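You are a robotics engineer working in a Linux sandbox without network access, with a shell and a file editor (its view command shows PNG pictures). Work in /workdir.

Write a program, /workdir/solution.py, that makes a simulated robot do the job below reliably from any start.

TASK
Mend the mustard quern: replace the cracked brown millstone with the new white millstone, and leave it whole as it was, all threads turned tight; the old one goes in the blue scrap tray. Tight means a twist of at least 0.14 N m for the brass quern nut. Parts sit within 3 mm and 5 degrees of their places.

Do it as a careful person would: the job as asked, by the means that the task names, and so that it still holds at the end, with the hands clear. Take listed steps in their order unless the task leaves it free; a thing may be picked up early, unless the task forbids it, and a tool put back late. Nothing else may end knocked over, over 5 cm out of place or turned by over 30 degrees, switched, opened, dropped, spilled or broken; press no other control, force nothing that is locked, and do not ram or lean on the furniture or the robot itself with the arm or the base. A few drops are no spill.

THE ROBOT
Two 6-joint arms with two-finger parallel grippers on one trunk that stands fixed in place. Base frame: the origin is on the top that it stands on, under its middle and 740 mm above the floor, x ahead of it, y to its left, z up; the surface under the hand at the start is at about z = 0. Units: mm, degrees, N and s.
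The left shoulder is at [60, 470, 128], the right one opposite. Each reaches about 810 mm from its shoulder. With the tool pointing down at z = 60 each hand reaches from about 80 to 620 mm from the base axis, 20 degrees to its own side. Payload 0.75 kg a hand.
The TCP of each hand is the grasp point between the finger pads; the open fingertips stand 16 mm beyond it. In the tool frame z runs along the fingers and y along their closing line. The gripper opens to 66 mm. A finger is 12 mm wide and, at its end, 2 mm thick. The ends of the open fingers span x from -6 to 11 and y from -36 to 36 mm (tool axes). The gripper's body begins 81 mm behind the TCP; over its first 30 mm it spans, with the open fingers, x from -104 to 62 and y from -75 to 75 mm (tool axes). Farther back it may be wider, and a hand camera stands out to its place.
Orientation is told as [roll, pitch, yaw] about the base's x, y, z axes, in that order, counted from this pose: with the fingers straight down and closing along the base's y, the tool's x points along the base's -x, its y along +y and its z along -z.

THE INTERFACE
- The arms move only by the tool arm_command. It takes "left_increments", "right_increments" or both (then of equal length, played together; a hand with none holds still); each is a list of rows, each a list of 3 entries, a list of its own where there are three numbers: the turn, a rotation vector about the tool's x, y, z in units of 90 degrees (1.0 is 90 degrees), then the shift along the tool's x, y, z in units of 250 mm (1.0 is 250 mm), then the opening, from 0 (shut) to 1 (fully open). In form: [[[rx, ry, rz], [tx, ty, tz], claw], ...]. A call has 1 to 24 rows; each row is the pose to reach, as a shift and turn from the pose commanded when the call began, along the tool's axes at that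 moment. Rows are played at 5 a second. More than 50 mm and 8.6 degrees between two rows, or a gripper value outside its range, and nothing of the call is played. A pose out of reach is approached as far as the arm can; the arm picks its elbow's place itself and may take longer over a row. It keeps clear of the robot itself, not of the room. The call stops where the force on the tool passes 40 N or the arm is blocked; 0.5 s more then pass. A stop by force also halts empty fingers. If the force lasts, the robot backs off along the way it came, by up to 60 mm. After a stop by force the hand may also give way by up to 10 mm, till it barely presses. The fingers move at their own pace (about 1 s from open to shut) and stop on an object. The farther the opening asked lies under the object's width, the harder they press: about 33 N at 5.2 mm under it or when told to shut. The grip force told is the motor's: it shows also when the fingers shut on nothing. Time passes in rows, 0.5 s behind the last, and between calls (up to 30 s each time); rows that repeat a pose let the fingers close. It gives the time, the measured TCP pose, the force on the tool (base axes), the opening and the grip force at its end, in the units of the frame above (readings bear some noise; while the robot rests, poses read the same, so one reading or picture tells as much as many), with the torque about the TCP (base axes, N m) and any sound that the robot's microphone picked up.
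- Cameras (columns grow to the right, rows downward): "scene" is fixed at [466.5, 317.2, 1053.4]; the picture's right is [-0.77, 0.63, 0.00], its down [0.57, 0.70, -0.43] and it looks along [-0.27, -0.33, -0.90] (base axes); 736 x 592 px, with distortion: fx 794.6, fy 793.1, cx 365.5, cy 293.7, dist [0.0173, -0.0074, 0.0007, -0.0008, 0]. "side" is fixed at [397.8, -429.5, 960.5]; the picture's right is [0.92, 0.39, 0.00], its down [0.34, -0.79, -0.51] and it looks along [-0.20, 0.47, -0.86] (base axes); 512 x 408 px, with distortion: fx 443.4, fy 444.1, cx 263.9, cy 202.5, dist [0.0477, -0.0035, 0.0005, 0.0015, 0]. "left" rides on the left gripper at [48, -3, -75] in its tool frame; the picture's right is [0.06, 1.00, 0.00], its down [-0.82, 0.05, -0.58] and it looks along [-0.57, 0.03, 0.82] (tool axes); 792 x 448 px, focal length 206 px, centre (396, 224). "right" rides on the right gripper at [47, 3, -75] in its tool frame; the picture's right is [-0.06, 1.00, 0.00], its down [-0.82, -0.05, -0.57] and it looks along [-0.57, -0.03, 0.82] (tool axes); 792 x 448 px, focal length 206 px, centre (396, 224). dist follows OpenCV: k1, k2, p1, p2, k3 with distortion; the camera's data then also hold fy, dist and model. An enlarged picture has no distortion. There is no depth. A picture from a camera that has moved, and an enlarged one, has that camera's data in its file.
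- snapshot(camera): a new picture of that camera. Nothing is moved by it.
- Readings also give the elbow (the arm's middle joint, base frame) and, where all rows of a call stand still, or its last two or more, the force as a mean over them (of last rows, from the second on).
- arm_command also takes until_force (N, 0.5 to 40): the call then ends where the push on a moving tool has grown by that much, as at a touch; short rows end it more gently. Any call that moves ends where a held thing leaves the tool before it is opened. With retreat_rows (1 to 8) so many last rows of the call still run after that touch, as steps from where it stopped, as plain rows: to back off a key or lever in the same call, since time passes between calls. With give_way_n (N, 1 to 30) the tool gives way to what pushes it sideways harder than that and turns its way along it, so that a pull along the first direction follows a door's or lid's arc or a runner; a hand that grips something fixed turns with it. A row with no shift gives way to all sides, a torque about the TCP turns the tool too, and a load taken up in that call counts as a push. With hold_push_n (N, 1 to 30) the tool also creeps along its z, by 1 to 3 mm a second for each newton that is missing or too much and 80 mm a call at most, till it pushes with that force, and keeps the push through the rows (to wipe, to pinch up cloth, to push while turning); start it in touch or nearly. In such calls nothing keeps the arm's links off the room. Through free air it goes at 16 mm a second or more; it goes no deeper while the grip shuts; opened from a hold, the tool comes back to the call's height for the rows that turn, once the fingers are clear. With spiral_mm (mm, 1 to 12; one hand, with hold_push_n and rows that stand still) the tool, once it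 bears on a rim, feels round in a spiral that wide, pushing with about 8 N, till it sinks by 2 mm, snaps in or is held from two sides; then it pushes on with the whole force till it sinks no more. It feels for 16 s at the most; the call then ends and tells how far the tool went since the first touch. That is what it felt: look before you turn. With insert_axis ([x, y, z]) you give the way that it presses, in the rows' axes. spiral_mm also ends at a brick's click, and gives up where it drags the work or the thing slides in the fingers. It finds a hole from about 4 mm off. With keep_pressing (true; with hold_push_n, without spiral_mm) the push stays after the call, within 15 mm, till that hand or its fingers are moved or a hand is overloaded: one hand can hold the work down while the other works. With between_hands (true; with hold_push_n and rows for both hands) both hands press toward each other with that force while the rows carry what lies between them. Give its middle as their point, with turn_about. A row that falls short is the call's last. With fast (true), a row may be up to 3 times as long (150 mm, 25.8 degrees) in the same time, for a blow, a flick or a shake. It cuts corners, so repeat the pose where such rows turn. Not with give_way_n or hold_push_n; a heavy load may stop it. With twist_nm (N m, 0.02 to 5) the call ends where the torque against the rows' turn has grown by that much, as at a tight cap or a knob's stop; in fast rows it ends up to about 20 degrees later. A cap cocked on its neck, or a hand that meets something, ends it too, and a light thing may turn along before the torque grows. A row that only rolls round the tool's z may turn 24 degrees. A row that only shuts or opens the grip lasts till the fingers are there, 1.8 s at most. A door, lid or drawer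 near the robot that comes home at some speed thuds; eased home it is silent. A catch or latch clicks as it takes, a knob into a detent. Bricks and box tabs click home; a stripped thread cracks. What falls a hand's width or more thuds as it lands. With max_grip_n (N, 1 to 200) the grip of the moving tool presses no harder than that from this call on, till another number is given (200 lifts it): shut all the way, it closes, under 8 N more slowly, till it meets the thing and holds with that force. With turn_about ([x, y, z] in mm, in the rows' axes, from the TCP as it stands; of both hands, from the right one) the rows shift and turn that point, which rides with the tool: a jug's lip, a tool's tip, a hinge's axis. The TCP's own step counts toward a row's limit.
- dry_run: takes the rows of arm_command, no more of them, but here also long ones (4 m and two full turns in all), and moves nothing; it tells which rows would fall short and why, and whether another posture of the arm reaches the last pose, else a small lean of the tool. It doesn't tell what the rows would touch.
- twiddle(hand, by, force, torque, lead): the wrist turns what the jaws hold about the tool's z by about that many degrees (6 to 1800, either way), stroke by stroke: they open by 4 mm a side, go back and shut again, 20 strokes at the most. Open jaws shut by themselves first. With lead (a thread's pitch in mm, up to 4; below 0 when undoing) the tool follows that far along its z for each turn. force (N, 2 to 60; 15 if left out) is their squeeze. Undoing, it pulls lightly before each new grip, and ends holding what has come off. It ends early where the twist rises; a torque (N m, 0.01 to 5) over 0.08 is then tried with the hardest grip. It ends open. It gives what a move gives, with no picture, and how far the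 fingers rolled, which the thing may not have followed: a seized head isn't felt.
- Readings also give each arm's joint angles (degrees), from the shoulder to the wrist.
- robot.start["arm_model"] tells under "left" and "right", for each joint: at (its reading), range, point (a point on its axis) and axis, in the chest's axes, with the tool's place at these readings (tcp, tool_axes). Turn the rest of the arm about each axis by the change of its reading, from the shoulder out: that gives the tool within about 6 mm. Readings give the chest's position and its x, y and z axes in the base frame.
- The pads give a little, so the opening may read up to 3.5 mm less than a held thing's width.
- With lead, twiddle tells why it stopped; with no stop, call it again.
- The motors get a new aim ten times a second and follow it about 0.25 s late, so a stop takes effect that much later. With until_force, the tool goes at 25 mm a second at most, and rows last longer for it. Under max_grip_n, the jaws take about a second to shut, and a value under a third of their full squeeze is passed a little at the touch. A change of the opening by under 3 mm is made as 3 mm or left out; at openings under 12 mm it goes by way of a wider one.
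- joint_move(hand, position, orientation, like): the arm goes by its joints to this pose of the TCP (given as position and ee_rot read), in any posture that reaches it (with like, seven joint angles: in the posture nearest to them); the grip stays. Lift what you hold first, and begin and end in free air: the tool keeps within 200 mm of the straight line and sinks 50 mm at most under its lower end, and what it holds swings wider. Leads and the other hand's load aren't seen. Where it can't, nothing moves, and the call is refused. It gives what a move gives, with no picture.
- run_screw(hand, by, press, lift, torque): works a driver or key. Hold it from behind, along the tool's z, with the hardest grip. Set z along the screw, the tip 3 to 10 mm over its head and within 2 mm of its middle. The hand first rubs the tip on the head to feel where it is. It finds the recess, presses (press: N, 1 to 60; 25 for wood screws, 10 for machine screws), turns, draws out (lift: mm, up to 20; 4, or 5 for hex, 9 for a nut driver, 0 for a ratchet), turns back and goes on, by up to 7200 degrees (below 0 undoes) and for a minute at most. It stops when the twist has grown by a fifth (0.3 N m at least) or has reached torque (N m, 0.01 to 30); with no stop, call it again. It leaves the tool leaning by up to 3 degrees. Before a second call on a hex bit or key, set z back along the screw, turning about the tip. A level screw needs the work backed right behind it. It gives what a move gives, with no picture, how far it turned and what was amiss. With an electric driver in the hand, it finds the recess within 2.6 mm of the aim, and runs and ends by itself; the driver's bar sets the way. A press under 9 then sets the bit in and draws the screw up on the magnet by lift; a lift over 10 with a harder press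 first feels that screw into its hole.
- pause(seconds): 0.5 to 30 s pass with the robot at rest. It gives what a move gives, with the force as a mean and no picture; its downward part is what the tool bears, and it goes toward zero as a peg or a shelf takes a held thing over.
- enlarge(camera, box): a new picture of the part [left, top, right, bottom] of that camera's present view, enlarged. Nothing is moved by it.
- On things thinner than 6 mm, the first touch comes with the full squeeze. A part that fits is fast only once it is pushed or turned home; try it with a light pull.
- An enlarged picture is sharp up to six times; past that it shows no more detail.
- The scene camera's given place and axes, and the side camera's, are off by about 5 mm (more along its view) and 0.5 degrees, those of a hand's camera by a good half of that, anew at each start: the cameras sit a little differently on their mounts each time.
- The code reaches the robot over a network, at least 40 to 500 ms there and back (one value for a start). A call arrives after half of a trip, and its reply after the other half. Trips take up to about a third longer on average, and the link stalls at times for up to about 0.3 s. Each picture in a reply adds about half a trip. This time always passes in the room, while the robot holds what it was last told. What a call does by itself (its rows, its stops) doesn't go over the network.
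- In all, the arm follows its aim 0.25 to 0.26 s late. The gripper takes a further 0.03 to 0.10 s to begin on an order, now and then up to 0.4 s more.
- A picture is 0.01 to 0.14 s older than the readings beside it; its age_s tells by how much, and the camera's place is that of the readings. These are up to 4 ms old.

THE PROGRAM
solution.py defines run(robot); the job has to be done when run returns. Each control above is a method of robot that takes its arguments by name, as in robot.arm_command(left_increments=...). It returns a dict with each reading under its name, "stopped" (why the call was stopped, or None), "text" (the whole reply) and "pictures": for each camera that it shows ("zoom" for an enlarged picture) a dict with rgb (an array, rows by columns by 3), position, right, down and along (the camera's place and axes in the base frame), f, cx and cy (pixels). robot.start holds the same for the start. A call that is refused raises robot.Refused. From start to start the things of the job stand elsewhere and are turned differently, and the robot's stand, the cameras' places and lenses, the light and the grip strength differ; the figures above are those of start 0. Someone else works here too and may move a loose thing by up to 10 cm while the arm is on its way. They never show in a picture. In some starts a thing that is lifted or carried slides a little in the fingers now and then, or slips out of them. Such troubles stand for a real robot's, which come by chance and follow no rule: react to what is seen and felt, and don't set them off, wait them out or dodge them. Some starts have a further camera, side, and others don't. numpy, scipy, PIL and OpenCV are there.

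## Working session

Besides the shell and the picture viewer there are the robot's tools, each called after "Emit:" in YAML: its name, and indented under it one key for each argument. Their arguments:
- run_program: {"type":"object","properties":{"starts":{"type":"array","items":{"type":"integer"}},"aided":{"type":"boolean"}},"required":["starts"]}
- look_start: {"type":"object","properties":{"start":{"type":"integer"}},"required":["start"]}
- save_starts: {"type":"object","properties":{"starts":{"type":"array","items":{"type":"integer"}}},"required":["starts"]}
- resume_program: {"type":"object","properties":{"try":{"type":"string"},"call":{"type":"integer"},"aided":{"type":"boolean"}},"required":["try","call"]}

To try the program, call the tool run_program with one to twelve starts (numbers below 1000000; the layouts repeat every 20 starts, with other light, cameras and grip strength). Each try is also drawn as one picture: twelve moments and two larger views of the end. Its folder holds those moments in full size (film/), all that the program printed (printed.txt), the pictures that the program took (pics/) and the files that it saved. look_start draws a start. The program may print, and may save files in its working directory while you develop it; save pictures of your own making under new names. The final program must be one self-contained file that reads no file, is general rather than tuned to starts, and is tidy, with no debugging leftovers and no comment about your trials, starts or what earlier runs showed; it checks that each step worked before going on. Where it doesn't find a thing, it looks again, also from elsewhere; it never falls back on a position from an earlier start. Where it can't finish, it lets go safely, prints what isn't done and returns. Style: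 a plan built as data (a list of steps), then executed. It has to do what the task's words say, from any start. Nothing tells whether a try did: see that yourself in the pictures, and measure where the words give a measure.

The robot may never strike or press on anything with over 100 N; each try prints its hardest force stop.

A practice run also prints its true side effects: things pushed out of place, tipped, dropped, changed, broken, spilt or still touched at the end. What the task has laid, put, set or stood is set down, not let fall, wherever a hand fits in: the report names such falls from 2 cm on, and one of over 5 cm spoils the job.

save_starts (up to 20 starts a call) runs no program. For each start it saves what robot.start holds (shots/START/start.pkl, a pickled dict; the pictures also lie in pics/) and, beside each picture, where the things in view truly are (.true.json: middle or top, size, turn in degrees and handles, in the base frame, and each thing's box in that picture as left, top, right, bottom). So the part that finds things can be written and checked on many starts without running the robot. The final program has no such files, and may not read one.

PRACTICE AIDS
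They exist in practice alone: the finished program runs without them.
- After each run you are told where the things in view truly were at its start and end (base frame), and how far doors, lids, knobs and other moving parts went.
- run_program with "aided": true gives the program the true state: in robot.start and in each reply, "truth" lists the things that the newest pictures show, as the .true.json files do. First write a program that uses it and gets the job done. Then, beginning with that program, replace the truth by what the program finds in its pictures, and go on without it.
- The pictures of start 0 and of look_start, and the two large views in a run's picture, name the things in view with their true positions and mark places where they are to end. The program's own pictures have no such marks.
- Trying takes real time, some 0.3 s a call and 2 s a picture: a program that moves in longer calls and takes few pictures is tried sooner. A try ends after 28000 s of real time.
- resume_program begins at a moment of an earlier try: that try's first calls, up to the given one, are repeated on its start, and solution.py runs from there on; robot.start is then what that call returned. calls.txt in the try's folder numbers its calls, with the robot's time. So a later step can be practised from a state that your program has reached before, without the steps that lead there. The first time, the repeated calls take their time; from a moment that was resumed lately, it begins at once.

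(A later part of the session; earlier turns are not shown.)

```bash
cd /workdir && ls && ls dev && wc -l dev/[a-hz]_*.py solution.py && cat build.sh
```

```text
__pycache__
build.sh
dev
ev.py
lg.sh
margins.py
mont.py
mv.py
old
pics
rl.sh
runs
shots
slips.py
solution.py
start0
stats.py
sv.py
a_geo.py
b_table.py
base0.py
c_shapes.py
d_kin.py
devlog.py
e1.py
e2.py
e_arm.py
edit.py
env.py
f_find.py
fallback_v1.py.txt
fallback_v2.py.txt
fallback_v3.py.txt
fallback_v4.py.txt
fallback_v5.py.txt
g_room.py
gremlin.txt
h_job.py
hunt_proto.txt
resume.txt
viz.py
x10.py
x11.py
x12.py
x13.py
x3.py
x4.py
x5.py
x6.py
x7.py
x8.py
x9.py
z_plan.py
   152 dev/a_geo.py
   140 dev/b_table.py
   323 dev/c_shapes.py
   124 dev/d_kin.py
   234 dev/e_arm.py
   261 dev/f_find.py
   121 dev/g_room.py
   893 dev/h_job.py
    53 dev/z_plan.py
  2252 solution.py
  4553 total
#!/bin/sh
# build.sh tail.py : dev build (with logging); build.sh final : the tidy program
cd /workdir
if [ "$1" = final ]; then cat dev/a_geo.py $(ls dev/[b-h]_*.py) dev/z_plan.py | grep -v '# DEV$' | sed 's/  # FINAL$//' > solution.py
else cat dev/a_geo.py dev/devlog.py $(ls dev/[b-h]_*.py) "$@" | grep -v '# FINAL$' > solution.py; fi
python3 -m py_compile solution.py
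```

```bash
cd /workdir && cat dev/h_job.py
```

```text
# ---------------------------------------------------------------- the parts

SPINDLE, THREAD, PITCH, TWIST = 136.0, 133.5, 1.25, 0.25
REACH = np.array([-150.0, -480.0]), np.array([540.0, 480.0])
SLIDES = [pose(), pose(6 * Z), *(pose(10 * Z, turn(angle * Y)) @ pose(-10 * Z) for angle in (-9, 9))]
ATTITUDES = np.array(attitudes(900))
TURNED_OVER = pose(NUT.height * Z, turn(180 * X))


class Part:
    """A loose thing: what it looks like, how it is held, and where it is.

    least: the fit of its pattern from which it counts as found; stances: the frames in which it stands on the table;
    seat: the height of its foot on the quern; entry: the height of its foot where it meets what guides it there;
    holds: tool poses in its own frame; openings: of the fingers to come, to hold, and as read while holding;
    pinches: more grips, for when it lies askew; period: the turn after which it looks the same;
    load: its weight, in millstones.
    """

    def __init__(self, name, shape, pattern, least, stances=(pose(),), seat=0.0, entry=SPINDLE, holds=(),
                 openings=(0, 0, 0), pinches=(), period=0.0, load=0.0):
        self.name, self.shape, self.pattern, self.least, self.stances = name, shape, pattern, least, stances
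        self.seat, self.entry, self.period, self.load = seat, entry, period, load
        self.holds, self.pinches = holds, pinches
        self.opening, self.squeeze, self.width = openings
        self.colour = pattern[0][0]
        self.hull = np.vstack([(0, 0, 0), *(circle(shape.radius, level, spacing=20)[0] for level in (0, shape.height))])
        self.frame = None
        self.mounted = self.askew = self.lost = self.has_fallen = False

    @property
    def place(self):
        return self.frame[:3, 3]

    @property
    def yaw(self):
        return bearing(self.frame[:3, 0])

    @property
    def post(self):
        if self.lost:
            level = min(SPINDLE, self.place[2] + self.shape.height + self.shape.radius)
            return (*self.place[:2], self.shape.radius + 40, level + self.shape.radius)
        points = carry(self.frame, self.hull)
        middle = points[:, :2].mean(0)
        return (*middle, norm(points[:, :2] - middle, axis=1).max(), points[:, 2].max())

    def freedom(self, shift, rise, yaw):
        return [shift, shift, rise, 0, 0, yaw if self.period else 0]

    def gape(self, width):
        """The fingers' opening on their way to a grip of some width; a part that lies askew leaves less room."""
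        return width + (self.opening - self.width) * (0.7 if self.askew else 1)

    def over(self, hold, height):
        """The tool's pose on its way to a hold: from above or, if the part lies askew, along the fingers."""
        tool = self.frame @ hold
        return moved(tool, height * (-tool[:3, 2] if self.askew else Z))

    def stance_for(self, hold, width):
        """The most upright frame on the table for the part in a hold, and how much is wrong with that.

        A large part would roll away from a steep one; it rather stays the wrong way up, as low as it can lie.
        """
        ups, body, middle = ATTITUDES[:, 2, :3], filling(self.shape), middle_of(self.shape)
        foot = (ups @ body[::1 + len(body) // 3000].T).min(1)
        rise = np.maximum(0, foot + 2 - (ups @ carry(hold, hand_points(self.gape(width), 0, 5)).T).min(1))
        tilts = np.degrees(np.arccos(ups[:, 2].clip(-1, 1)))
        faults = np.where((tilts < 62) | (self.shape is NUT), tilts, 100 + 2 * (ups @ middle - foot))
        faults += 3 * rise + 200 * (rise > 10) + 200 * (ups @ hold[:3, 2] > -0.4)
        best = faults.argmin()
        return moved(ATTITUDES[best], [*-carry(ATTITUDES[best], middle)[:2], rise[best] - foot[best]]), faults[best]


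def holds_from_above(height, yaws=range(0, 360, 15), offset=0.0, lean=0.0):
    """Tool poses round a part's axis, which passes the offset along the tool's x; a lean adds to the reach."""
    return [pointing_down(Z * height, yaw) @ pose(axes=turn(-lean * Y)) @ pose(-offset * X) for yaw in yaws]


def pinches_about(frames, depths, width, doubt=0):
    """(hold, width, doubt) from every side, for fingers that shut along the y axes of some frames."""
    return [(frame @ pose(axes=turn(lean * Y)) @ pose([-3, 0, -depth]), width, doubt)
            for frame, lean, depth in product(frames, range(0, 360, 15), depths)]


def make_parts():
    """The nut, the wheel and the stones are gripped by their hubs, the cover from inside its neck."""
    def across(height, spacing):
        return [upright(height * Z, yaw) for yaw in range(0, 360, spacing)]

    def faces(height):
        return [pose(height * Z, turn(angle * X)) for angle in (-90, 90)]

    slanting = [frame @ pose(axes=turn(angle * X)) for frame in across(7, 30) for angle in (-60, 60)]
    spokes = [upright(5 * heading(spoke) + 26 * Z, spoke + flip) for spoke in (0, 120, 240) for flip in (0, 180)]
    stone = dict(seat=48, openings=(48, 0, 27), period=60, load=1,
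                 holds=holds_from_above(44.5, offset=2.5) + holds_from_above(46.5, offset=-0.7, lean=25),
                 pinches=pinches_about(across(34, 30), [11], 27) + pinches_about(faces(13), [42], 24))
    return {
        "nut": Part("brass nut", NUT, NUT_PATTERN, 0.5, seat=126, load=0.1,
                    holds=holds_from_above(18.5), openings=(40, 0, 26),
                    pinches=pinches_about(across(7, 15), [11, 13, 15], 26) + pinches_about(faces(7), [17, 21], 12)
                    + pinches_about(slanting, [17, 20], 20, doubt=60)),
        "wheel": Part("hand wheel", WHEEL, WHEEL_PATTERN, 0.35, seat=90, period=360, load=0.3,
                      holds=holds_from_above(35, (60, 180, 300), -2), openings=(44, 0, 27.5),
                      pinches=pinches_about(spokes + across(10, 30), [11], 27.5)),
        "cover": Part("cover", COVER, COVER_PATTERN, 0.55, seat=35, entry=74, load=0.35,
                      holds=holds_from_above(72, offset=2.5), openings=(15, 66, 24.5)),
        "old stone": Part("cracked millstone", STONE, BROWN_PATTERN, 0.55, **stone),
        "new stone": Part("white millstone", STONE, WHITE_PATTERN, 0.55, **stone),
        "tray": Part("scrap tray", TRAY, TRAY_PATTERN, 0.45, [upright((0, 0, 0), yaw) for yaw in range(0, 180, 12)],
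                     period=180),
    }


# ---------------------------------------------------------------- the workshop

class Workshop:
    """The robot, and what it knows about the table and the things on it."""

    HOVER, TURNING, GENTLY, SURE = 50.0, 36.0, 2.2, 0.15

    def __init__(self, robot):
        self.robot, self.table, self.parts = robot, TableMap(), make_parts()
        self.arms = [Arm(robot, side, self.table) for side in ("left", "right")]
        self.room = Room(self.arms)
        self.cameras = [camera for camera in ("scene", "side") if camera in robot.start["pictures"]]
        self.scene = self.quern = None
        self.yaws, self.resting, self.eases, self.bad_spots, self.false_starts = {}, set(), {}, [], 0

    # ---- what is where

    def holder(self, part):
        return next((arm for arm in self.arms if arm.part is part), None)

    def standing(self, but=None):
        return [part for part in self.parts.values()
                if part is not but and part.frame is not None and not self.holder(part)]

    def on_quern(self, height, yaw=0.0):
        return upright(self.quern[:3, 3] + height * Z, yaw)

    def height_of(self, frame):
        return frame[2, 3] - self.quern[2, 3]

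    def off_axis(self, frame):
        return norm(frame[:2, 3] - self.quern[:2, 3])

    def in_tray(self, frame):
        return TRAY.outside((inverse(self.parts["tray"].frame) @ frame)[:3, 3]) < 0

    def seats_of(self, part):
        """The frames in which a part sits on the quern as it did."""
        return [self.on_quern(part.seat, self.yaws.get(part.shape, 0.0) + extra)
                for extra in np.arange(0, 360, 45 if part.shape is NUT else part.period or 360)]

    def posts(self, work=None):
        """The things on the table as posts, but for those at the place where a hand is to work.

        Till the table has been seen, anything may stand anywhere.
        """
        if self.scene is None:
            return [(0, 0, 2000, Leaflet.HEIGHT)]
        posts = [(*self.room.mast[:2, 3], 58, 70), *(part.post for part in self.standing())]
        if self.quern is not None:
            posts += [(*self.quern[:2, 3], *tier) for tier in ((82, 35), (105, 28), (51, 48), (5, SPINDLE))]
        return [post for post in posts if work is None or norm(work[:2, 3] - post[:2]) > post[2]]

    def neighbours(self, part, place=None):
        """The shapes round a part, or round another place where it may be."""
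        place = part.place if place is None else place
        near = [other for other in self.standing(part) if norm((other.place - place)[:2]) < 130 + other.shape.radius]
        fixed = [(BASE, self.quern)] + [(MAST, self.room.mast)] * int(norm(place[:2]) < 200)
        return [(other.shape, other.frame) for other in near if not other.lost] + fixed

    # ---- looking

    def picture(self, camera="scene", box=None):
        """A picture of a fixed camera, or a part of it, with what the arms hide marked."""
        if box is None:
            view = View(self.robot.snapshot(camera=camera)["pictures"][camera])
        else:
            view = View(self.robot.enlarge(camera=camera, box=box)["pictures"]["zoom"])
        for arm in self.arms:
            joints, cube = arm.chain.solve(arm.angles)[1], block(*[(-36, 36)] * 3)
            for link in ((1, 2), (2, 4), (4, 5)):
                view.hide((joints[link, None] + cube).reshape(-1, 3))
            for points in (HAND[HAND[:, 0] > -26], HAND[HAND[:, 0] < -26]):
                view.hide(carry(arm.tool, points))
            if arm.part:
                view.hide(carry(arm.held, arm.part.hull))
        keep_view(view)  # DEV
        return view

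    def spot(self, part, view, span=None):
        """Look for a part by its colours, near its last place or everywhere.

        Returns its likeliest frame, and by how much the fit is better than needed.
        """
        low, high = REACH if span is None else (part.place[:2] - span, part.place[:2] + span)
        stances = [pose(part.seat * Z)] if part.mounted else part.stances
        frame, fit = find_pattern(view, part.pattern, stances, low, high)
        log('  spot', part.name, frame[:3, 3], tilt_of(frame), fit)  # DEV
        if part.shape is TRAY:
            frame = fit_outline(TRAY, frame, [view], part.freedom(6, 0, 7), reach=8)[0]
        elif part.frame is not None:
            frame = upright(frame[:3, 3], part.yaw)
        return frame, fit - part.least

    def glance(self):
        """Follow the loose things in a new picture of the scene camera."""
        view = self.picture()
        self.eases.clear()
        for part in self.standing():
            if not (part.mounted or part.askew or part.lost):
                frame, margin = self.spot(part, view, 130)
                if margin > self.SURE and norm(frame[:3, 3] - part.place) > 8:
                    part.frame = frame

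    def lookouts(self):
        """Pictures of the whole table: from the fixed cameras with the arms aside, then from the hands."""
        for camera in self.cameras:
            self.withdraw()
            yield self.picture(camera)
        for x, y, yaw in ((290, 280, 0), (220, 130, 70), (90, 260, -60), (330, 400, 120), (60, 240, 110)):
            for arm in self.arms:
                arm.claw, place = arm.claw if arm.part else 1.0, np.array([x, arm.sign * y, 250])
                with suppress(Trouble):
                    self.go(arm, pointing_down(place, bearing(place - arm.chain.shoulder) + arm.sign * yaw))
                    yield arm.look()

    def search(self, part):
        """Find a part, looking from one place after another till it is seen for sure; else take the best find."""
        finds = []
        for view in self.lookouts():
            finds.append(self.spot(part, view))
            if finds[-1][1] > self.SURE:
                break
        frame, margin = max(finds, key=lambda find: find[1])
        if margin < 0:
            raise Trouble(f"the {part.name} is nowhere to be seen")
        part.frame = frame

    def views_of(self, place):
        """Pictures of a place from the scene camera and, from several sides, from the hands."""
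        self.withdraw()
        self.glance()
        pixels = self.scene.project(place * [1, 1, 0] + block((-130, 130), (-130, 130), (0, 150)))
        low, high = np.clip([pixels.min(0), pixels.max(0)], 0, self.scene.size).astype(int)
        views = [self.picture(box=[*low.tolist(), *high.tolist()])] if (high - low).min() > 80 else []
        level = 190 + 45 * (norm(place[:2] - self.quern[:2, 3]) < 150)
        for arm in sorted(self.arms, key=lambda arm: norm(place - arm.chain.shoulder)):
            inward, arm.claw = unit((arm.chain.shoulder - place) * [1, 1, 0]), 1.0
            for yaw in bearing(-inward) + np.array([-120, -40, 40, 120]):
                tools = [pointing_down(place * [1, 1, 0] + back * inward + (level - sink) * Z, yaw)
                         for back, sink in ((0, 0), (0, 20), (50, 20), (-50, 0), (100, 20))]
                tools = [tool for tool in tools if self.room.ease(arm, tool, 10, 0, self.posts(tool), 22) is not None]
                with suppress(Trouble, IndexError):
                    self.go(arm, tools[0])
                    views.append(arm.look())
            if len(views) > 3:
                break
        return views

    def lies_at(self, part, place):
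        """Whether a lost part lies at a place, in whatever way. A nut looks the same from both ends."""
        views = self.views_of(place)
        if len(views) < 2:
            return False
        guess = self.seats_of(part)[0] if norm(place[:2] - self.quern[:2, 3]) < 60 else upright(place * [1, 1, 0])
        frame, merit = find_fallen(part.shape, part.colour, views, place, self.neighbours(part, place), [guess])
        if merit < 5.5:
            return False
        if part.shape is NUT and frame[:3, 2] @ part.frame[:3, 2] < 0:
            frame = frame @ TURNED_OVER
        level = tilt_of(frame) < 6
        part.mounted = level and self.off_axis(frame) < 4 and self.height_of(frame) < part.seat + 12
        part.askew, part.lost = not (part.mounted or level and frame[2, 3] < 4 and not self.in_tray(frame)), False
        part.frame = frame if part.askew else upright(frame[:3, 3], bearing(frame[:3, 0]) if part.period else part.yaw)
        log('  lies', part.name, frame[:3, 3], tilt_of(frame), 'mounted', part.mounted, 'askew', part.askew); truth(self.robot, True)  # DEV
        return True

    def hunt(self, part):
        """Find a lost part: where its colour shows on the table, where it was last, on the quern or in the tray."""
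        part.lost, part.mounted, tried = True, False, []
        for view in self.lookouts():
< truncated lines 289-585 >
...   if frame is None:
            list(self.lookouts())
            raise Trouble(f"there is no free spot for the {part.name}")
        self.bad_spots.append((*frame[:2, 3], 25, 50))
        if not self.set_down(arm, frame):
            raise Trouble(f"the spot for the {part.name} is taken")
        self.bad_spots.pop()
        if part.lost or not self.examine(arm, part):
            self.hunt(part)

    def bring(self, part, goals):
        """Get a part into a hand that can take it to one of the goals. Returns the arm and that goal."""
        for _ in range(6):
            arm = self.holder(part) or self.pick(part, goals)
            entry = self.easiest([arm], part, goals, [inverse(arm.in_hand)])
            if entry and not part.askew:
                return arm, entry[2]
            self.lay_aside(arm, goals)
        raise Trouble(f"no hand can take the {part.name} to its place")

    # ---- the spindle

    def aim(self, arm, yaw):
        """Hold a part just over its guide on the spindle. Returns the tool's pose for any height of the part."""
        def tool_at(height):
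            return self.on_quern(height, yaw) @ inverse(arm.in_hand)

        self.go(arm, tool_at(SPINDLE + 16))
        self.measure_in_hand(arm)
        arm.move(tool_at(arm.part.entry + 10), step=12)
        arm.settle(tool_at(arm.part.entry + 4), 0.6, 6, step=3)
        self.check_grip(arm)
        tell(arm, 'over'); truth(self.robot)  # DEV
        return tool_at

    def lower(self, arm, tool_at, height, enough, step=GENTLY):
        """Lower the held part toward a height, rubbing it round where it catches. Returns whether it got low enough."""
        for radius in (0, 3, 5):
            if radius:
                caught = self.height_of(arm.held)
                if arm.adrift:
                    arm.move(tool_at(caught + 15), step=6)
                    arm.move(tool_at(caught + 1), step=self.GENTLY, learn=False)
                arm.spiral(tool_at(caught - 4), radius)
            arm.move(tool_at(height - radius), step=step, learn=False)
            self.check_grip(arm)
            if self.height_of(arm.held) > enough:
                self.measure_in_hand(arm)
            tell(arm, 'lowered %.1f' % self.height_of(arm.held)); truth(self.robot)  # DEV
            if self.height_of(arm.held) < enough:
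                return True
        return False

    def swing(self, arm, height):
        """The widest range of yaws through which a hand can roll over the spindle."""
        place, posts = self.on_quern(height)[:3, 3], self.posts(self.quern)
        middle = bearing(place - arm.chain.shoulder)
        runs, run = [], []
        for yaw in middle + np.arange(-150, 151, 10):
            angles = arm.posture(pointing_down(place, yaw))
            run = run + [yaw] if angles is not None and self.room.clearance(arm, angles, posts) > 14 else []
            runs.append(run)
        run = max(runs, key=len)
        if len(run) < 7:
            return None
        spare = max(0, run[-1] - run[0] - 220) / 2
        return run[0] + spare, run[-1] - spare

    def turner(self):
        """The arm that turns the nut best, and its range of yaws."""
        found = [(self.swing(arm, SPINDLE + self.HOVER + 20), arm) for arm in self.arms]
        found = [(norm(self.quern[:3, 3] - arm.chain.shoulder), arm, *yaws) for yaws, arm in found if yaws]
        if not found:
            raise Trouble("no hand can turn the nut")
        return min(found, key=lambda entry: entry[0])[1:]

    def nut_height(self, arm, nut):
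        """Look at the nut from above and take its height from its size and place in the picture."""
        view = arm.look()
        frame, share = fit_outline(NUT, nut.frame, [view], [0.7, 0.7, 6, 0, 0, 0], reach=7)
        log('  nut seen', frame[:3, 3] - self.quern[:3, 3], nut.place[2] - self.quern[2, 3], share)  # DEV
        if share < 0.55:
            raise Trouble("the nut is not on the spindle")
        return self.height_of(frame)

    def come_over_nut(self, arm, nut, yaw):
        arm.claw = self.TURNING / arm.OPENING
        self.go(arm, pointing_down(nut.place + 45 * Z, yaw))
        self.nut_height(arm, nut)

    def stroke(self, arm, nut, start, end, **options):
        """Grip the nut and turn it from one yaw to another. Returns False where the twist stopped that."""
        arm.settle(pointing_down(nut.place + 20 * Z, start), 1.3, 2, step=8)
        before = arm.angles[5]
        through = arm.roll(end - start, 0, **options)
        if abs(arm.width - nut.width) > 4:
            arm.grip(self.TURNING)
            raise Trouble("the fingers missed the nut")
        height = self.height_of(nut.frame) + PITCH * (before - arm.angles[5]) / 360
        nut.frame = self.on_quern(np.clip(height, nut.seat, THREAD))
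        return through

    def comes_off(self, arm, slack=0.0):
        """Pull at the gripped nut till it rises or the pull is felt; if the thread holds it, ease off again."""
        home, height = arm.sent, arm.tool[2, 3]
        for pull in (8, 13):
            arm.play([moved(home, (pull + slack) * Z)] * 2)
            tell(arm, 'pulled %.1f' % (arm.tool[2, 3] - height)); truth(self.robot, only='nut wheel')  # DEV
            if arm.tool[2, 3] > height + 4:
                return True
            if arm.force[2] < -10:
                break
        arm.play([moved(home, slack * Z)])
        return False

    def nip_up(self, arm, friction):
        """Turn the gripped nut on in small steps till the twist is reached. Returns the highest twist felt."""
        felt = []
        while len(felt) < 18 and max(felt, default=0) < TWIST:
            arm.play([arm.sent @ pose(axes=turn(2 * Z))] * 5)
            felt.append(arm.torque[2] - friction)
        log('  nip', friction, np.array(felt)); truth(self.robot, only='nut wheel')  # DEV
        return max(felt)

    # ---- the steps of the plan

    def look_over(self):
        """Map the table and find the robot's mast, the leaflet, the quern, the new stone and the tray on it."""
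        self.withdraw()
        for arm in self.arms:
            arm.look(locate=False)
        self.scene = scene = self.picture()
        width, height = (int(size) // 2 for size in scene.size)
        corners = product((0, width), (0, height))
        quarters = [self.picture(box=[left, top, left + width, top + height]) for left, top in corners]
        for view in quarters:
            self.table.add(view)
        frame, share = fit_outline(MAST, pose(), quarters, [28, 28, 0, 0, 0, 0], reach=28)
        log('  mast', frame[:3, 3], share)  # DEV
        if share > 0.6:
            self.room.mast = frame
        found = [find_leaflet(scene, *zone) for zone in (([-350, -400], [-80, 400]), ([330, -400], [750, 400]))]
        self.room.leaflets = [frame for frame, fit in found if fit >= np.clip(max(fit for _, fit in found), 0.35, 0.6)]
        self.parts["wheel"].mounted = True
        for part in (self.parts[name] for name in ("wheel", "new stone", "tray")):
            part.frame, margin = self.spot(part, scene)
            if margin < self.SURE:
                part.frame = None
                self.search(part)
        self.quern = upright(self.parts["wheel"].place * [1, 1, 0])
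        for part in (self.parts[name] for name in ("nut", "wheel", "cover", "old stone")):
            part.frame, part.mounted = self.on_quern(part.seat), True

    def measure_quern(self):
        """Calibrate the working arm and measure the spindle's place and the wheel's turn from several sides."""
        arm, first, last = self.turner()
        nut, wheel = self.parts["nut"], self.parts["wheel"]
        inward = unit((arm.chain.shoulder - self.quern[:3, 3]) * [1, 1, 0])
        views, middle = [], (first + last) / 2
        for back, height, yaw in ((130, 240, middle), (0, 215, last), (0, 190, middle), (0, 185, first)):
            self.go(arm, pointing_down(self.quern[:3, 3] + back * inward + height * Z, yaw))
            views.append(arm.look())
        if arm.calibration.sightings < 3:
            raise Trouble("the hand camera cannot make out the table")
        top, share = fit_outline(NUT, nut.frame, views[1:], [5, 5, 1, 0, 0, 0], reach=7)
        frame = moved(top, (wheel.seat - nut.seat) * Z)
        frame = self.find_knob(arm, frame @ upright((0, 0, 0), spoke_turn(views, frame)), [self.scene, *views], False)
        frame, other = fit_outline(WHEEL, frame, views[1:], [1, 1, 2, 0, 0, 3], [(NUT, top)])
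        log('  quern', top[:3, 3], share, frame[:3, 3], bearing(frame[:3, 0]), other, first, last)  # DEV
        if min(share, other) < 0.55:
            raise Trouble("the quern does not look as it should")
        self.yaws[WHEEL] = bearing(frame[:3, 0])
        self.quern = upright([*top[:2, 3], (top[2, 3] - nut.seat + frame[2, 3] - wheel.seat) / 2], self.yaws[WHEEL])
        for part in self.standing():
            if part.mounted:
                part.frame = self.seats_of(part)[0]

    def undo(self, nut):
        """Unscrew the nut stroke by stroke, till a light pull lifts it. One that has fallen back on is pulled first."""
        if nut.lost:
            self.hunt(nut)
        if not nut.mounted:
            return
        arm, first, last = self.turner()
        self.come_over_nut(arm, nut, first)
        for end in [first] * nut.has_fallen + [last] * int(3600 / (last - first)):
            self.stroke(arm, nut, first, end)
            in_hand = inverse(arm.tool) @ nut.frame
            if self.comes_off(arm):
                nut.frame = arm.tool @ in_hand
                return self.lift(arm, nut)
            arm.roll(first - end, self.TURNING)
        raise Trouble("the nut does not come off")

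    def take_off(self, part):
        """Take a part off the quern and stand it on the table."""
        for _ in range(5):
            if part.lost:
                self.hunt(part)
            if not (self.holder(part) or part.mounted or part.askew):
                return
            self.lay_aside(self.holder(part) or self.pick(part, self.seats_of(part)), self.seats_of(part))
        raise Trouble(f"the {part.name} does not stand upright")

    def scrap(self, stone):
        """Take the old stone off and set it in the tray. If it has fallen into that with its hub down, it stays so."""
        tray = self.parts["tray"]
        if stone.lost:
            self.hunt(stone)
        if stone.askew and tilt_of(stone.frame) > 120 and self.in_tray(stone.frame):
            return

        def places():
            return [upright([*tray.place[:2], TRAY.FLOOR], yaw) for yaw in range(0, 360, 30)]

        if STONE not in self.yaws:
            self.approach(stone, places())
            self.yaws[STONE] = stone.yaw
        for _ in range(4):
            self.bring(stone, places())
            self.glance()
            arm, goal = self.bring(stone, places())
            if self.set_down(arm, goal, tray):
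                break
            self.search(tray)
        else:
            raise Trouble("the stone does not go into the tray")
        if not self.examine(arm, stone) or norm(stone.place - goal[:3, 3]) > 15:
            raise Trouble("the stone does not lie in the tray")

    def mount(self, part):
        """Slide a part down the spindle onto its seat."""
        arm, seat = self.bring(part, self.seats_of(part))
        tool_at = self.aim(arm, bearing(seat[:3, 0]))
        if not (self.lower(arm, tool_at, part.entry - 8, part.entry - 3)
                and self.lower(arm, tool_at, part.seat + 7, part.seat + 13, 3.5)):
            raise Trouble(f"the {part.name} did not go on")
        if part.period:
            self.measure_in_hand(arm)
        if not self.lower(arm, tool_at, part.seat - 3, part.seat + 3):
            raise Trouble(f"the {part.name} did not go down to its seat")
        self.let_go(arm, seat[2, 3], True)
        seen = self.examine(arm, part)
        shift, vector = gap(seat, part.frame)
        if not seen or norm(shift[:2]) > 2.8 or shift[2] > 3.5 or part.period and norm(vector) > 3.5:
            raise Trouble(f"the {part.name} does not sit as it should")

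    def start_nut(self, nut):
        """Press the nut on the spindle's tip and turn it till the thread holds it.

        The thread takes it one way up only: one that has fallen, and slides over it or fails again, is turned over.
        """
        arm, _ = self.bring(nut, self.seats_of(nut))
        yaws = self.swing(arm, SPINDLE + 35)
        if yaws is None:
            raise Trouble("the hand has no room to turn the nut")
        first, last = yaws
        tool_at = self.aim(arm, last - bearing(-arm.in_hand[0, :3]))
        self.lower(arm, tool_at, THREAD - 4, THREAD + 1.6)
        arm.roll(first - last, 0, 15, twist_nm=0.2)
        self.check_grip(arm)
        slid_over = self.height_of(arm.held) < THREAD - 1
        if self.comes_off(arm, 3):
            self.false_starts += 2 if slid_over else 1
            if nut.has_fallen and self.false_starts > 1:
                self.lay_aside(arm, self.seats_of(nut))
                nut.frame, nut.askew, self.false_starts = nut.frame @ TURNED_OVER, True, 0
            raise Trouble("the thread did not take the nut")
        arm.grip(self.TURNING)
        nut.frame = self.on_quern(THREAD - PITCH * (last - first) / 360)
        arm.part, nut.mounted = None, True

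    def tighten(self, nut):
        """Run the nut down and turn it tight."""
        arm, first, last = self.turner()
        self.come_over_nut(arm, nut, last)
        wound, running = arm.angles[5], []
        for _ in range(int(3600 / (last - first))):
            through = self.stroke(arm, nut, last, first, pace=12, twist_nm=0.12)
            tell(arm, 'stroke'); truth(self.robot, only='nut wheel')  # DEV
            if through:
                running.append(arm.torque[2])
            elif self.nip_up(arm, np.clip(np.median(running or [0.05]), 0, 0.12)) > 0.8 * TWIST:
                break
            arm.roll(arm.angles[5] - wound, self.TURNING)
        else:
            raise Trouble("the nut does not get tight")
        arm.grip(self.TURNING)
        arm.move(moved(arm.tool, 30 * Z), step=14)
        if self.nut_height(arm, nut) > nut.seat + 4.5:
            raise Trouble("the nut is tight, but not down on the wheel")

    def withdraw(self):
        for arm in self.arms:
            self.rest(arm)

    def give_up(self):
        """Put down what is held, on a free spot or else where it is, and take the hands away."""
        for arm in self.arms:
            for _ in range(2):
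                with suppress(Exception):
                    if arm.part:
                        self.lay_aside(arm, [])
            with suppress(Exception):
                if arm.part:
                    arm.move(moved(arm.tool, -arm.held[2, 3] * Z), step=self.GENTLY, learn=False, until_force=20)
                    self.let_go(arm, arm.held[2, 3])
            with suppress(Exception):
                self.rest(arm)
```

```bash
cd /workdir && sed -n 285,590p dev/h_job.py
```

```text
    def hunt(self, part):
        """Find a lost part: where its colour shows on the table, where it was last, on the quern or in the tray."""
        part.lost, part.mounted, tried = True, False, []
        for view in self.lookouts():
            for shape, frame in [(BASE, self.quern), *((other.shape, other.frame) for other in self.standing(part))]:
                view.hide(carry(frame, filling(shape)))
            for frame in self.room.leaflets:
                view.hide(carry(frame, Leaflet.CORNERS))
            trace = find_trace(view, self.scene, part.colour, part.shape.radius, self.table, *REACH)
            log('  trace', trace)  # DEV
            for place in (trace, part.place, self.on_quern(part.seat)[:3, 3], self.parts["tray"].place):
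                if place is not None and all(norm((place - other)[:2]) > 70 for other in tried):
                    tried.append(place)
                    if self.lies_at(part, place):
                        return
        raise Trouble(f"the {part.name} is nowhere to be seen")

    def find_knob(self, arm, frame, views, known):
        """A wheel's frame turned to the spoke that bears the knob; while that is in doubt, the hand looks again."""
        sense = np.sign(arm.angles[5] or 1)
        for _ in range(3):
            signs = knob_signs(views, frame) + [0.6 * known, 0, 0]
            log('  knob', signs)  # DEV
            if np.diff(np.sort(signs))[-1] > 0.4:
                break
            with suppress(Trouble):
                self.go(arm, moved(arm.tool, vector=50 * sense * Z))
            views = views + [arm.look()]
        return frame @ upright((0, 0, 0), 120 * np.argmax(signs))

    def examine(self, arm, part):
        """See with the hand camera whether a part is there and, unless it lies askew, measure it anew."""
        view, before, others = arm.look(), part.frame, self.neighbours(part)
        if part.askew:
            return fit_outline(part.shape, before, [view], [2, 2, 2, 3, 3, 3], others, 3)[1] > 0.55
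        spotted, margin = (None, -1) if part.mounted else self.spot(part, view, 130)
        freedom = part.freedom(5, 5 if part.mounted or part.shape is STONE else 0.5, 5)
        starts = [before] if margin < 0 else [before, spotted]
        frame, share = max((measure(part.shape, start, [view], freedom, others, 6) for start in starts),
                           key=lambda fit: fit[1])
        log('  examine', part.name, frame[:3, 3], bearing(frame[:3, 0]), tilt_of(frame), share)  # DEV
        if share < (0.7 if margin < 0 and not part.mounted else 0.55):
            return False
        shift, vector = gap(before, frame)
        part.frame = frame
        if part.shape is WHEEL:
            part.frame = self.find_knob(arm, frame, [view], norm(shift) < 8 and norm(vector) < 20)
        return True

    # ---- getting about

    def rest(self, arm):
        if arm.side not in self.resting:
            self.travel(arm, arm.home)
            self.resting.add(arm.side)

    def go(self, arm, goal):
        """Travel to a pose, with the other arm out of the way."""
        for other in self.arms:
            if other is not arm:
                self.rest(other)
        self.resting.discard(arm.side)
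        self.travel(arm, goal)

    def travel(self, arm, goal):
        """Follow a free route to a pose. An arm that does not get through goes back the way it came."""
        self.eases.clear()
        lines = self.room.route(arm, goal, self.posts())
        arrived = arm.follow(lines)
        self.check_grip(arm)
        if not arrived:
            way = np.vstack(lines)
            passed = way[:norm(way - arm.angles, axis=1).argmin()]
            if len(passed):
                arm.follow([[arm.angles, *passed[::-1]]])
            else:
                arm.draw_back(self.HOVER)
            raise Trouble(f"the {arm.side} arm was stopped on its way")

    def rise_from(self, frame):
        """How far a part has to be lifted from a place before it is free."""
        return max(self.HOVER, SPINDLE + 15 - self.height_of(frame)) if self.off_axis(frame) < 10 else self.HOVER

    def ease(self, arm, part, frame, hold):
        key = (arm.side, part.load, *np.round(frame @ hold, 2).ravel())
        if key not in self.eases:
            self.eases[key] = self.room.ease(arm, frame @ hold, self.rise_from(frame), part.load, self.posts(frame))
        return self.eases[key]

    def easiest(self, arms, part, frames, holds):
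        """The easiest of some arms, frames of a part and holds on it, as (ease, arm, frame, hold), or None."""
        found = [(self.ease(arm, part, frame, hold), arm, frame, hold)
                 for arm, frame, hold in product(arms, frames, holds)]
        return max((entry for entry in found if entry[0] is not None), key=lambda entry: entry[0], default=None)

    # ---- picking up

    def check_grip(self, arm):
        part = arm.part
        if part and abs(arm.width - arm.span) > 5:
            part.frame, arm.part = upright(arm.held[:3, 3], bearing(arm.held[:3, 0])), None
            part.lost = part.has_fallen = True
            arm.grip(part.gape(arm.span))
            raise Trouble(f"the {part.name} slipped out of the fingers")

    def measure_in_hand(self, arm):
        """See how the part sits in the fingers, where it may have slid or swung. Returns whether it was seen."""
        self.check_grip(arm)
        part, views, best = arm.part, [arm.look()], 0.55
        if part.shape is NUT:
            views.append(arm.close_up(views[0], carry(arm.held, part.hull)))
        freedom = [3, 3, 4, 4, 4, 4 if part.period else 0]
        for in_hand in [change @ arm.in_hand for change in SLIDES]:
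            frame, share = measure(part.shape, arm.tool @ in_hand, views[-1:], freedom, reach=5)
            log('  in hand', part.name, (inverse(arm.tool) @ frame)[:3, 3], turn_of(frame @ inverse(upright((0, 0, 0), bearing(frame[:3, 0])))), share)  # DEV
            if share > best:
                arm.in_hand, best = inverse(arm.tool) @ frame, share
            if best > 0.78:
                break
        return best > 0.55

    def takers(self, part, goals):
        """The arms and holds with which a part can be put at one of the goals, as easiest() gives them."""
        holds = part.holds[::2] if len(part.holds) > 3 else part.holds
        return list(filter(None, (self.easiest([arm], part, goals, [hold]) for arm, hold in product(self.arms, holds))))

    def choose_hold(self, part, goals):
        """The arm, hold and width for picking a part up, if possible such that it can go straight to a goal."""
        found = []
        for there, arm, _, hold in self.takers(part, goals):
            here = self.ease(arm, part, part.frame, hold)
            if here is not None:
                found.append((here + there + 15 * (arm.side not in self.resting), arm, part.frame, hold))
        best = max(found, key=lambda entry: entry[0], default=None)
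        best = best or self.easiest(self.arms, part, [part.frame], part.holds)
        if best is None:
            part.askew = not part.mounted
            return self.choose_pinch(part)
        return best[1], best[3], part.width

    def choose_pinch(self, part):
        """The arm, hold and width for a part that lies askew: with room for the fingers, and fit to right it."""
        clutter, found = Clutter(self.neighbours(part)), []
        posts = [post for post in self.posts() if norm(part.place[:2] - post[:2]) > post[2] + part.shape.radius + 30]
        for number, (hold, width, doubt) in enumerate([*((hold, part.width, 0) for hold in part.holds), *part.pinches]):
            tool, back = part.over(hold, 0), part.over(hold, self.HOVER)
            if tilt_of(tool) < 125 or (number >= len(part.holds)
                                       and part.shape.contains(carry(hold, hand_points(width + 6, 0, 3))).any()):
                continue
            hand = hand_points(part.gape(width), 4, 5)
            swept = np.vstack([carry(frame, hand) for frame in (tool, moved(tool, 12 * Z), back, moved(back, 25 * Z))])
            room = min(clutter.distance(swept, 4).min(), self.room.from_leaflets(swept).min() - 3)
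            if room > -0.6:
                depth = (hold[:3, 3] - middle_of(part.shape)) @ hold[:3, 2]
                merit = 6 * min(room, 3) + 2 * depth - 0.6 * part.stance_for(hold, width)[1] - doubt
                found.append((merit, hold, width))
        found = sorted(found, key=lambda entry: -entry[0])[:150]
        for need in (6, 1, -8):
            choices = []
            for (merit, hold, width), arm in product(found, self.arms):
                eases = [self.room.ease(arm, part.over(hold, height), 25, part.load, posts, need)
                         for height in (0, self.HOVER)]
                if None not in eases:
                    choices.append((merit + 0.4 * min(eases), arm, hold, width))
            if choices:
                best = max(choices, key=lambda entry: entry[0]); log('  pinch', need, len(found), len(choices), best[0], best[1].side, 'w', best[3], 'lean %.0f' % (180 - tilt_of(part.frame @ best[2])), 'rel %.0f' % (180 - tilt_of(best[2])), 'stance %.0f' % tilt_of(part.stance_for(*best[2:])[0]), 'room', clutter.distance(carry(part.frame @ best[2], hand_points(part.gape(best[3]), 4, 5)), 10).min())  # DEV
                return max(choices, key=lambda entry: entry[0])[1:]
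        part.lost = True
        raise Trouble(f"no hand can get at the {part.name}")

    def approach(self, part, goals):
        """Bring an open hand over a part, following it if it has been moved. Returns the arm, hold and width."""
        for _ in range(6):
            if part.lost:
                self.hunt(part)
            arm, hold, width = self.choose_pinch(part) if part.askew else self.choose_hold(part, goals)
            arm.claw = part.gape(width) / arm.OPENING
            self.go(arm, part.over(hold, self.HOVER))
            part.lost = not self.examine(arm, part)
            if not part.askew:
                hold = min(part.holds, key=lambda hold: norm(gap(arm.tool, part.frame @ hold)[1]))
            shift, vector = gap(arm.tool, part.over(hold, self.HOVER))
            if not part.lost and norm(shift) < 25 and norm(vector) < 12 and arm.calibration.sightings > 2:
                return arm, hold, width
        raise Trouble(f"the hand did not get to the {part.name}")

    def reach_for(self, arm, part, hold):
        """Bring the open fingers round a part, and see that it is still there."""
        for height, tolerance, step in ((20, 1.5, 16), (0, 1.0, 6)):
            goal = part.over(hold, height)
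            if not arm.settle(goal, tolerance, 2, step=step) and norm(gap(goal, arm.tool)[0]) > 3.5:
                part.pinches = [pinch for pinch in part.pinches if pinch[0] is not hold]
                arm.draw_back(self.HOVER)
                raise Trouble(f"the hand met something at the {part.name}")
            view = arm.look(height > 0)
            if not part.askew:
                freedom = part.freedom(2, 0.5, 3)
                frame, share = fit_outline(part.shape, part.frame, [view], freedom, self.neighbours(part))
                log('  reach', part.name, frame[:3, 3], share)  # DEV
                if share < 0.55 or norm(gap(part.frame, frame)[0]) > 3.5:
                    raise Trouble(f"the {part.name} has been moved")
                part.frame = frame

    def lift(self, arm, part):
        """Lift the part that the fingers have shut on till it is free."""
        arm.part, arm.in_hand, arm.span = part, inverse(arm.tool) @ part.frame, arm.width
        rise, part.mounted = self.rise_from(part.frame) if part.mounted else 30, False
        lifted = arm.move(moved(arm.tool, rise * Z), step=14) or part.askew and arm.draw_back(rise)
        self.check_grip(arm)
        if not lifted or not (self.measure_in_hand(arm) or part.askew):
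            raise Trouble(f"the {part.name} did not come up as it should")

    def pick(self, part, goals):
        arm, hold, width = self.approach(part, goals)
        self.reach_for(arm, part, hold)
        arm.grip(part.squeeze)
        tell(arm, 'gripped'); truth(self.robot)  # DEV
        if not -(8 if part.shape in (COVER, NUT) else 4) < arm.width - width < 4.5:
            arm.grip(part.gape(width))
            arm.move(part.over(hold, self.HOVER), step=14)
            part.lost = True
            raise Trouble(f"the fingers missed the {part.name}")
        self.lift(arm, part)
        return arm

    # ---- putting down

    def let_go(self, arm, level, mounted=False):
        """Open the fingers and draw them back. A part that is let go askew will settle in a way of its own."""
        part, frame = arm.part, arm.held
        tell(arm, 'letting go'); truth(self.robot)  # DEV
        arm.grip(part.gape(arm.span))
        part.frame = frame if part.askew else upright([*frame[:2, 3], level], bearing(frame[:3, 0]))
        arm.part, part.mounted, part.lost = None, mounted, part.askew
        away = -(part.shape.radius + 30) * arm.tool[:3, 2] if part.askew else self.HOVER * Z
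        arm.move(moved(arm.tool, away), step=14)

    def is_ready(self, arm, goal, tray):
        """Whether the pictures show what should lie at the held part's goal: the tray if given, or the bare table."""
        view = arm.look(locate=False)
        view.hide(carry(arm.held, arm.part.hull * [1.05, 1.05, 1]))
        if tray:
            misfits = tray_misfit(view, tray.frame), tray_misfit(self.picture(), tray.frame)
            log('  tray misfit', np.array(misfits))  # DEV
            return misfits[0] < 0.12 and misfits[1] < 0.25
        share = share_of(view, "table", goal[:3, 3] * [1, 1, 0], arm.part.shape.radius + 12)
        log('  surface', share)  # DEV
        return share > 0.8

    def set_down(self, arm, goal, tray=None):
        """Put the held part on the table or in a tray. Returns False, still holding it, if that is not ready for it."""
        level, hold = TRAY.FLOOR if tray else 0.0, inverse(arm.in_hand)
        self.go(arm, moved(goal, 48 * Z) @ hold)
        self.measure_in_hand(arm)
        goal = goal @ upright((0, 0, 0), turn_of(hold @ arm.in_hand)[2])
        if not self.is_ready(arm, goal, tray):
            return False
        lowest = carry(goal @ inverse(arm.in_hand), FINGERTIPS)[:, 2].min()
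        goal = moved(goal, max(0, level + 1.5 - lowest) * Z)
        for height, step in ((12, 8), (-2.5, self.GENTLY)):
            arm.move(moved(goal, height * Z) @ inverse(arm.in_hand), step=step, learn=height > 0)
            self.check_grip(arm)
        if arm.held[2, 3] > goal[2, 3] + 9:
            return False
        self.let_go(arm, level)
        return True

    def free_spot(self, arm, takers):
        """A frame on the bare table for the held part, with room round it and well within the reach of a taker."""
        part, hold = arm.part, inverse(arm.in_hand)
        stance = part.stance_for(hold, arm.span)[0] if part.askew else pose()
        spots, bare, mapped = self.table.spots(part.shape.radius + 10)
        room = self.room.distance(arm, spots + 5 * Z, self.posts() + self.bad_spots) - part.shape.radius
        stretch = np.min([norm((spots - taker.chain.shoulder)[:, :2], axis=1) for _, taker, _, _ in takers], axis=0)
        wanted = 110 if part.askew else 70
        cost = (norm((spots - arm.tool[:3, 3])[:, :2], axis=1) + 2.5 * np.maximum(0, wanted - room) + 200 * (1 - mapped)
                + 1.5 * np.maximum(0, wanted - 30 + part.shape.radius - bare) + 2 * np.maximum(0, stretch - 440)
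                + 8 * np.maximum(0, stretch - 530) + 2 * np.maximum(0, 240 - norm(spots, axis=1)))
        for (least_room, least_ease), index in product(((20, 10), (10, -50)), np.argsort(cost)):
            close = [each for each in self.arms if norm(spots[index] - each.chain.shoulder) < each.chain.reach + 60]
            near = [entry for entry in takers if entry[1] in close]
            if room[index] < least_room or not near or arm not in close:
                continue
            frames = [upright(spots[index], yaw) for yaw in range(0, 360, 30)]
            found = [(self.ease(arm, part, frame @ stance, hold), frame) for frame in frames]
            for ease, frame in sorted((entry for entry in found if entry[0] is not None), key=lambda entry: -entry[0]):
                if (ease > least_ease - 30 * part.askew
                        and any(self.ease(taker, part, frame, other) is not None for _, taker, _, other in near)):
                    log('  spot chosen', frame[:3, 3], room[index], ease, mapped[index], tilt_of(stance))  # DEV
                    return frame @ stance
        return None

    def lay_aside(self, arm, goals):
        """Put the held part on a free spot from which a hand can take it to one of the goals."""
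        part = arm.part
        self.glance()
        takers = self.takers(part, goals) if goals else [(0, arm, None, inverse(arm.in_hand))]
        if not takers:
            raise Trouble(f"no hand can take the {part.name} to its place")
        frame = self.free_spot(arm, takers)
        if frame is None:
            list(self.lookouts())
            raise Trouble(f"there is no free spot for the {part.name}")
        self.bad_spots.append((*frame[:2, 3], 25, 50))
        if not self.set_down(arm, frame):
            raise Trouble(f"the spot for the {part.name} is taken")
```

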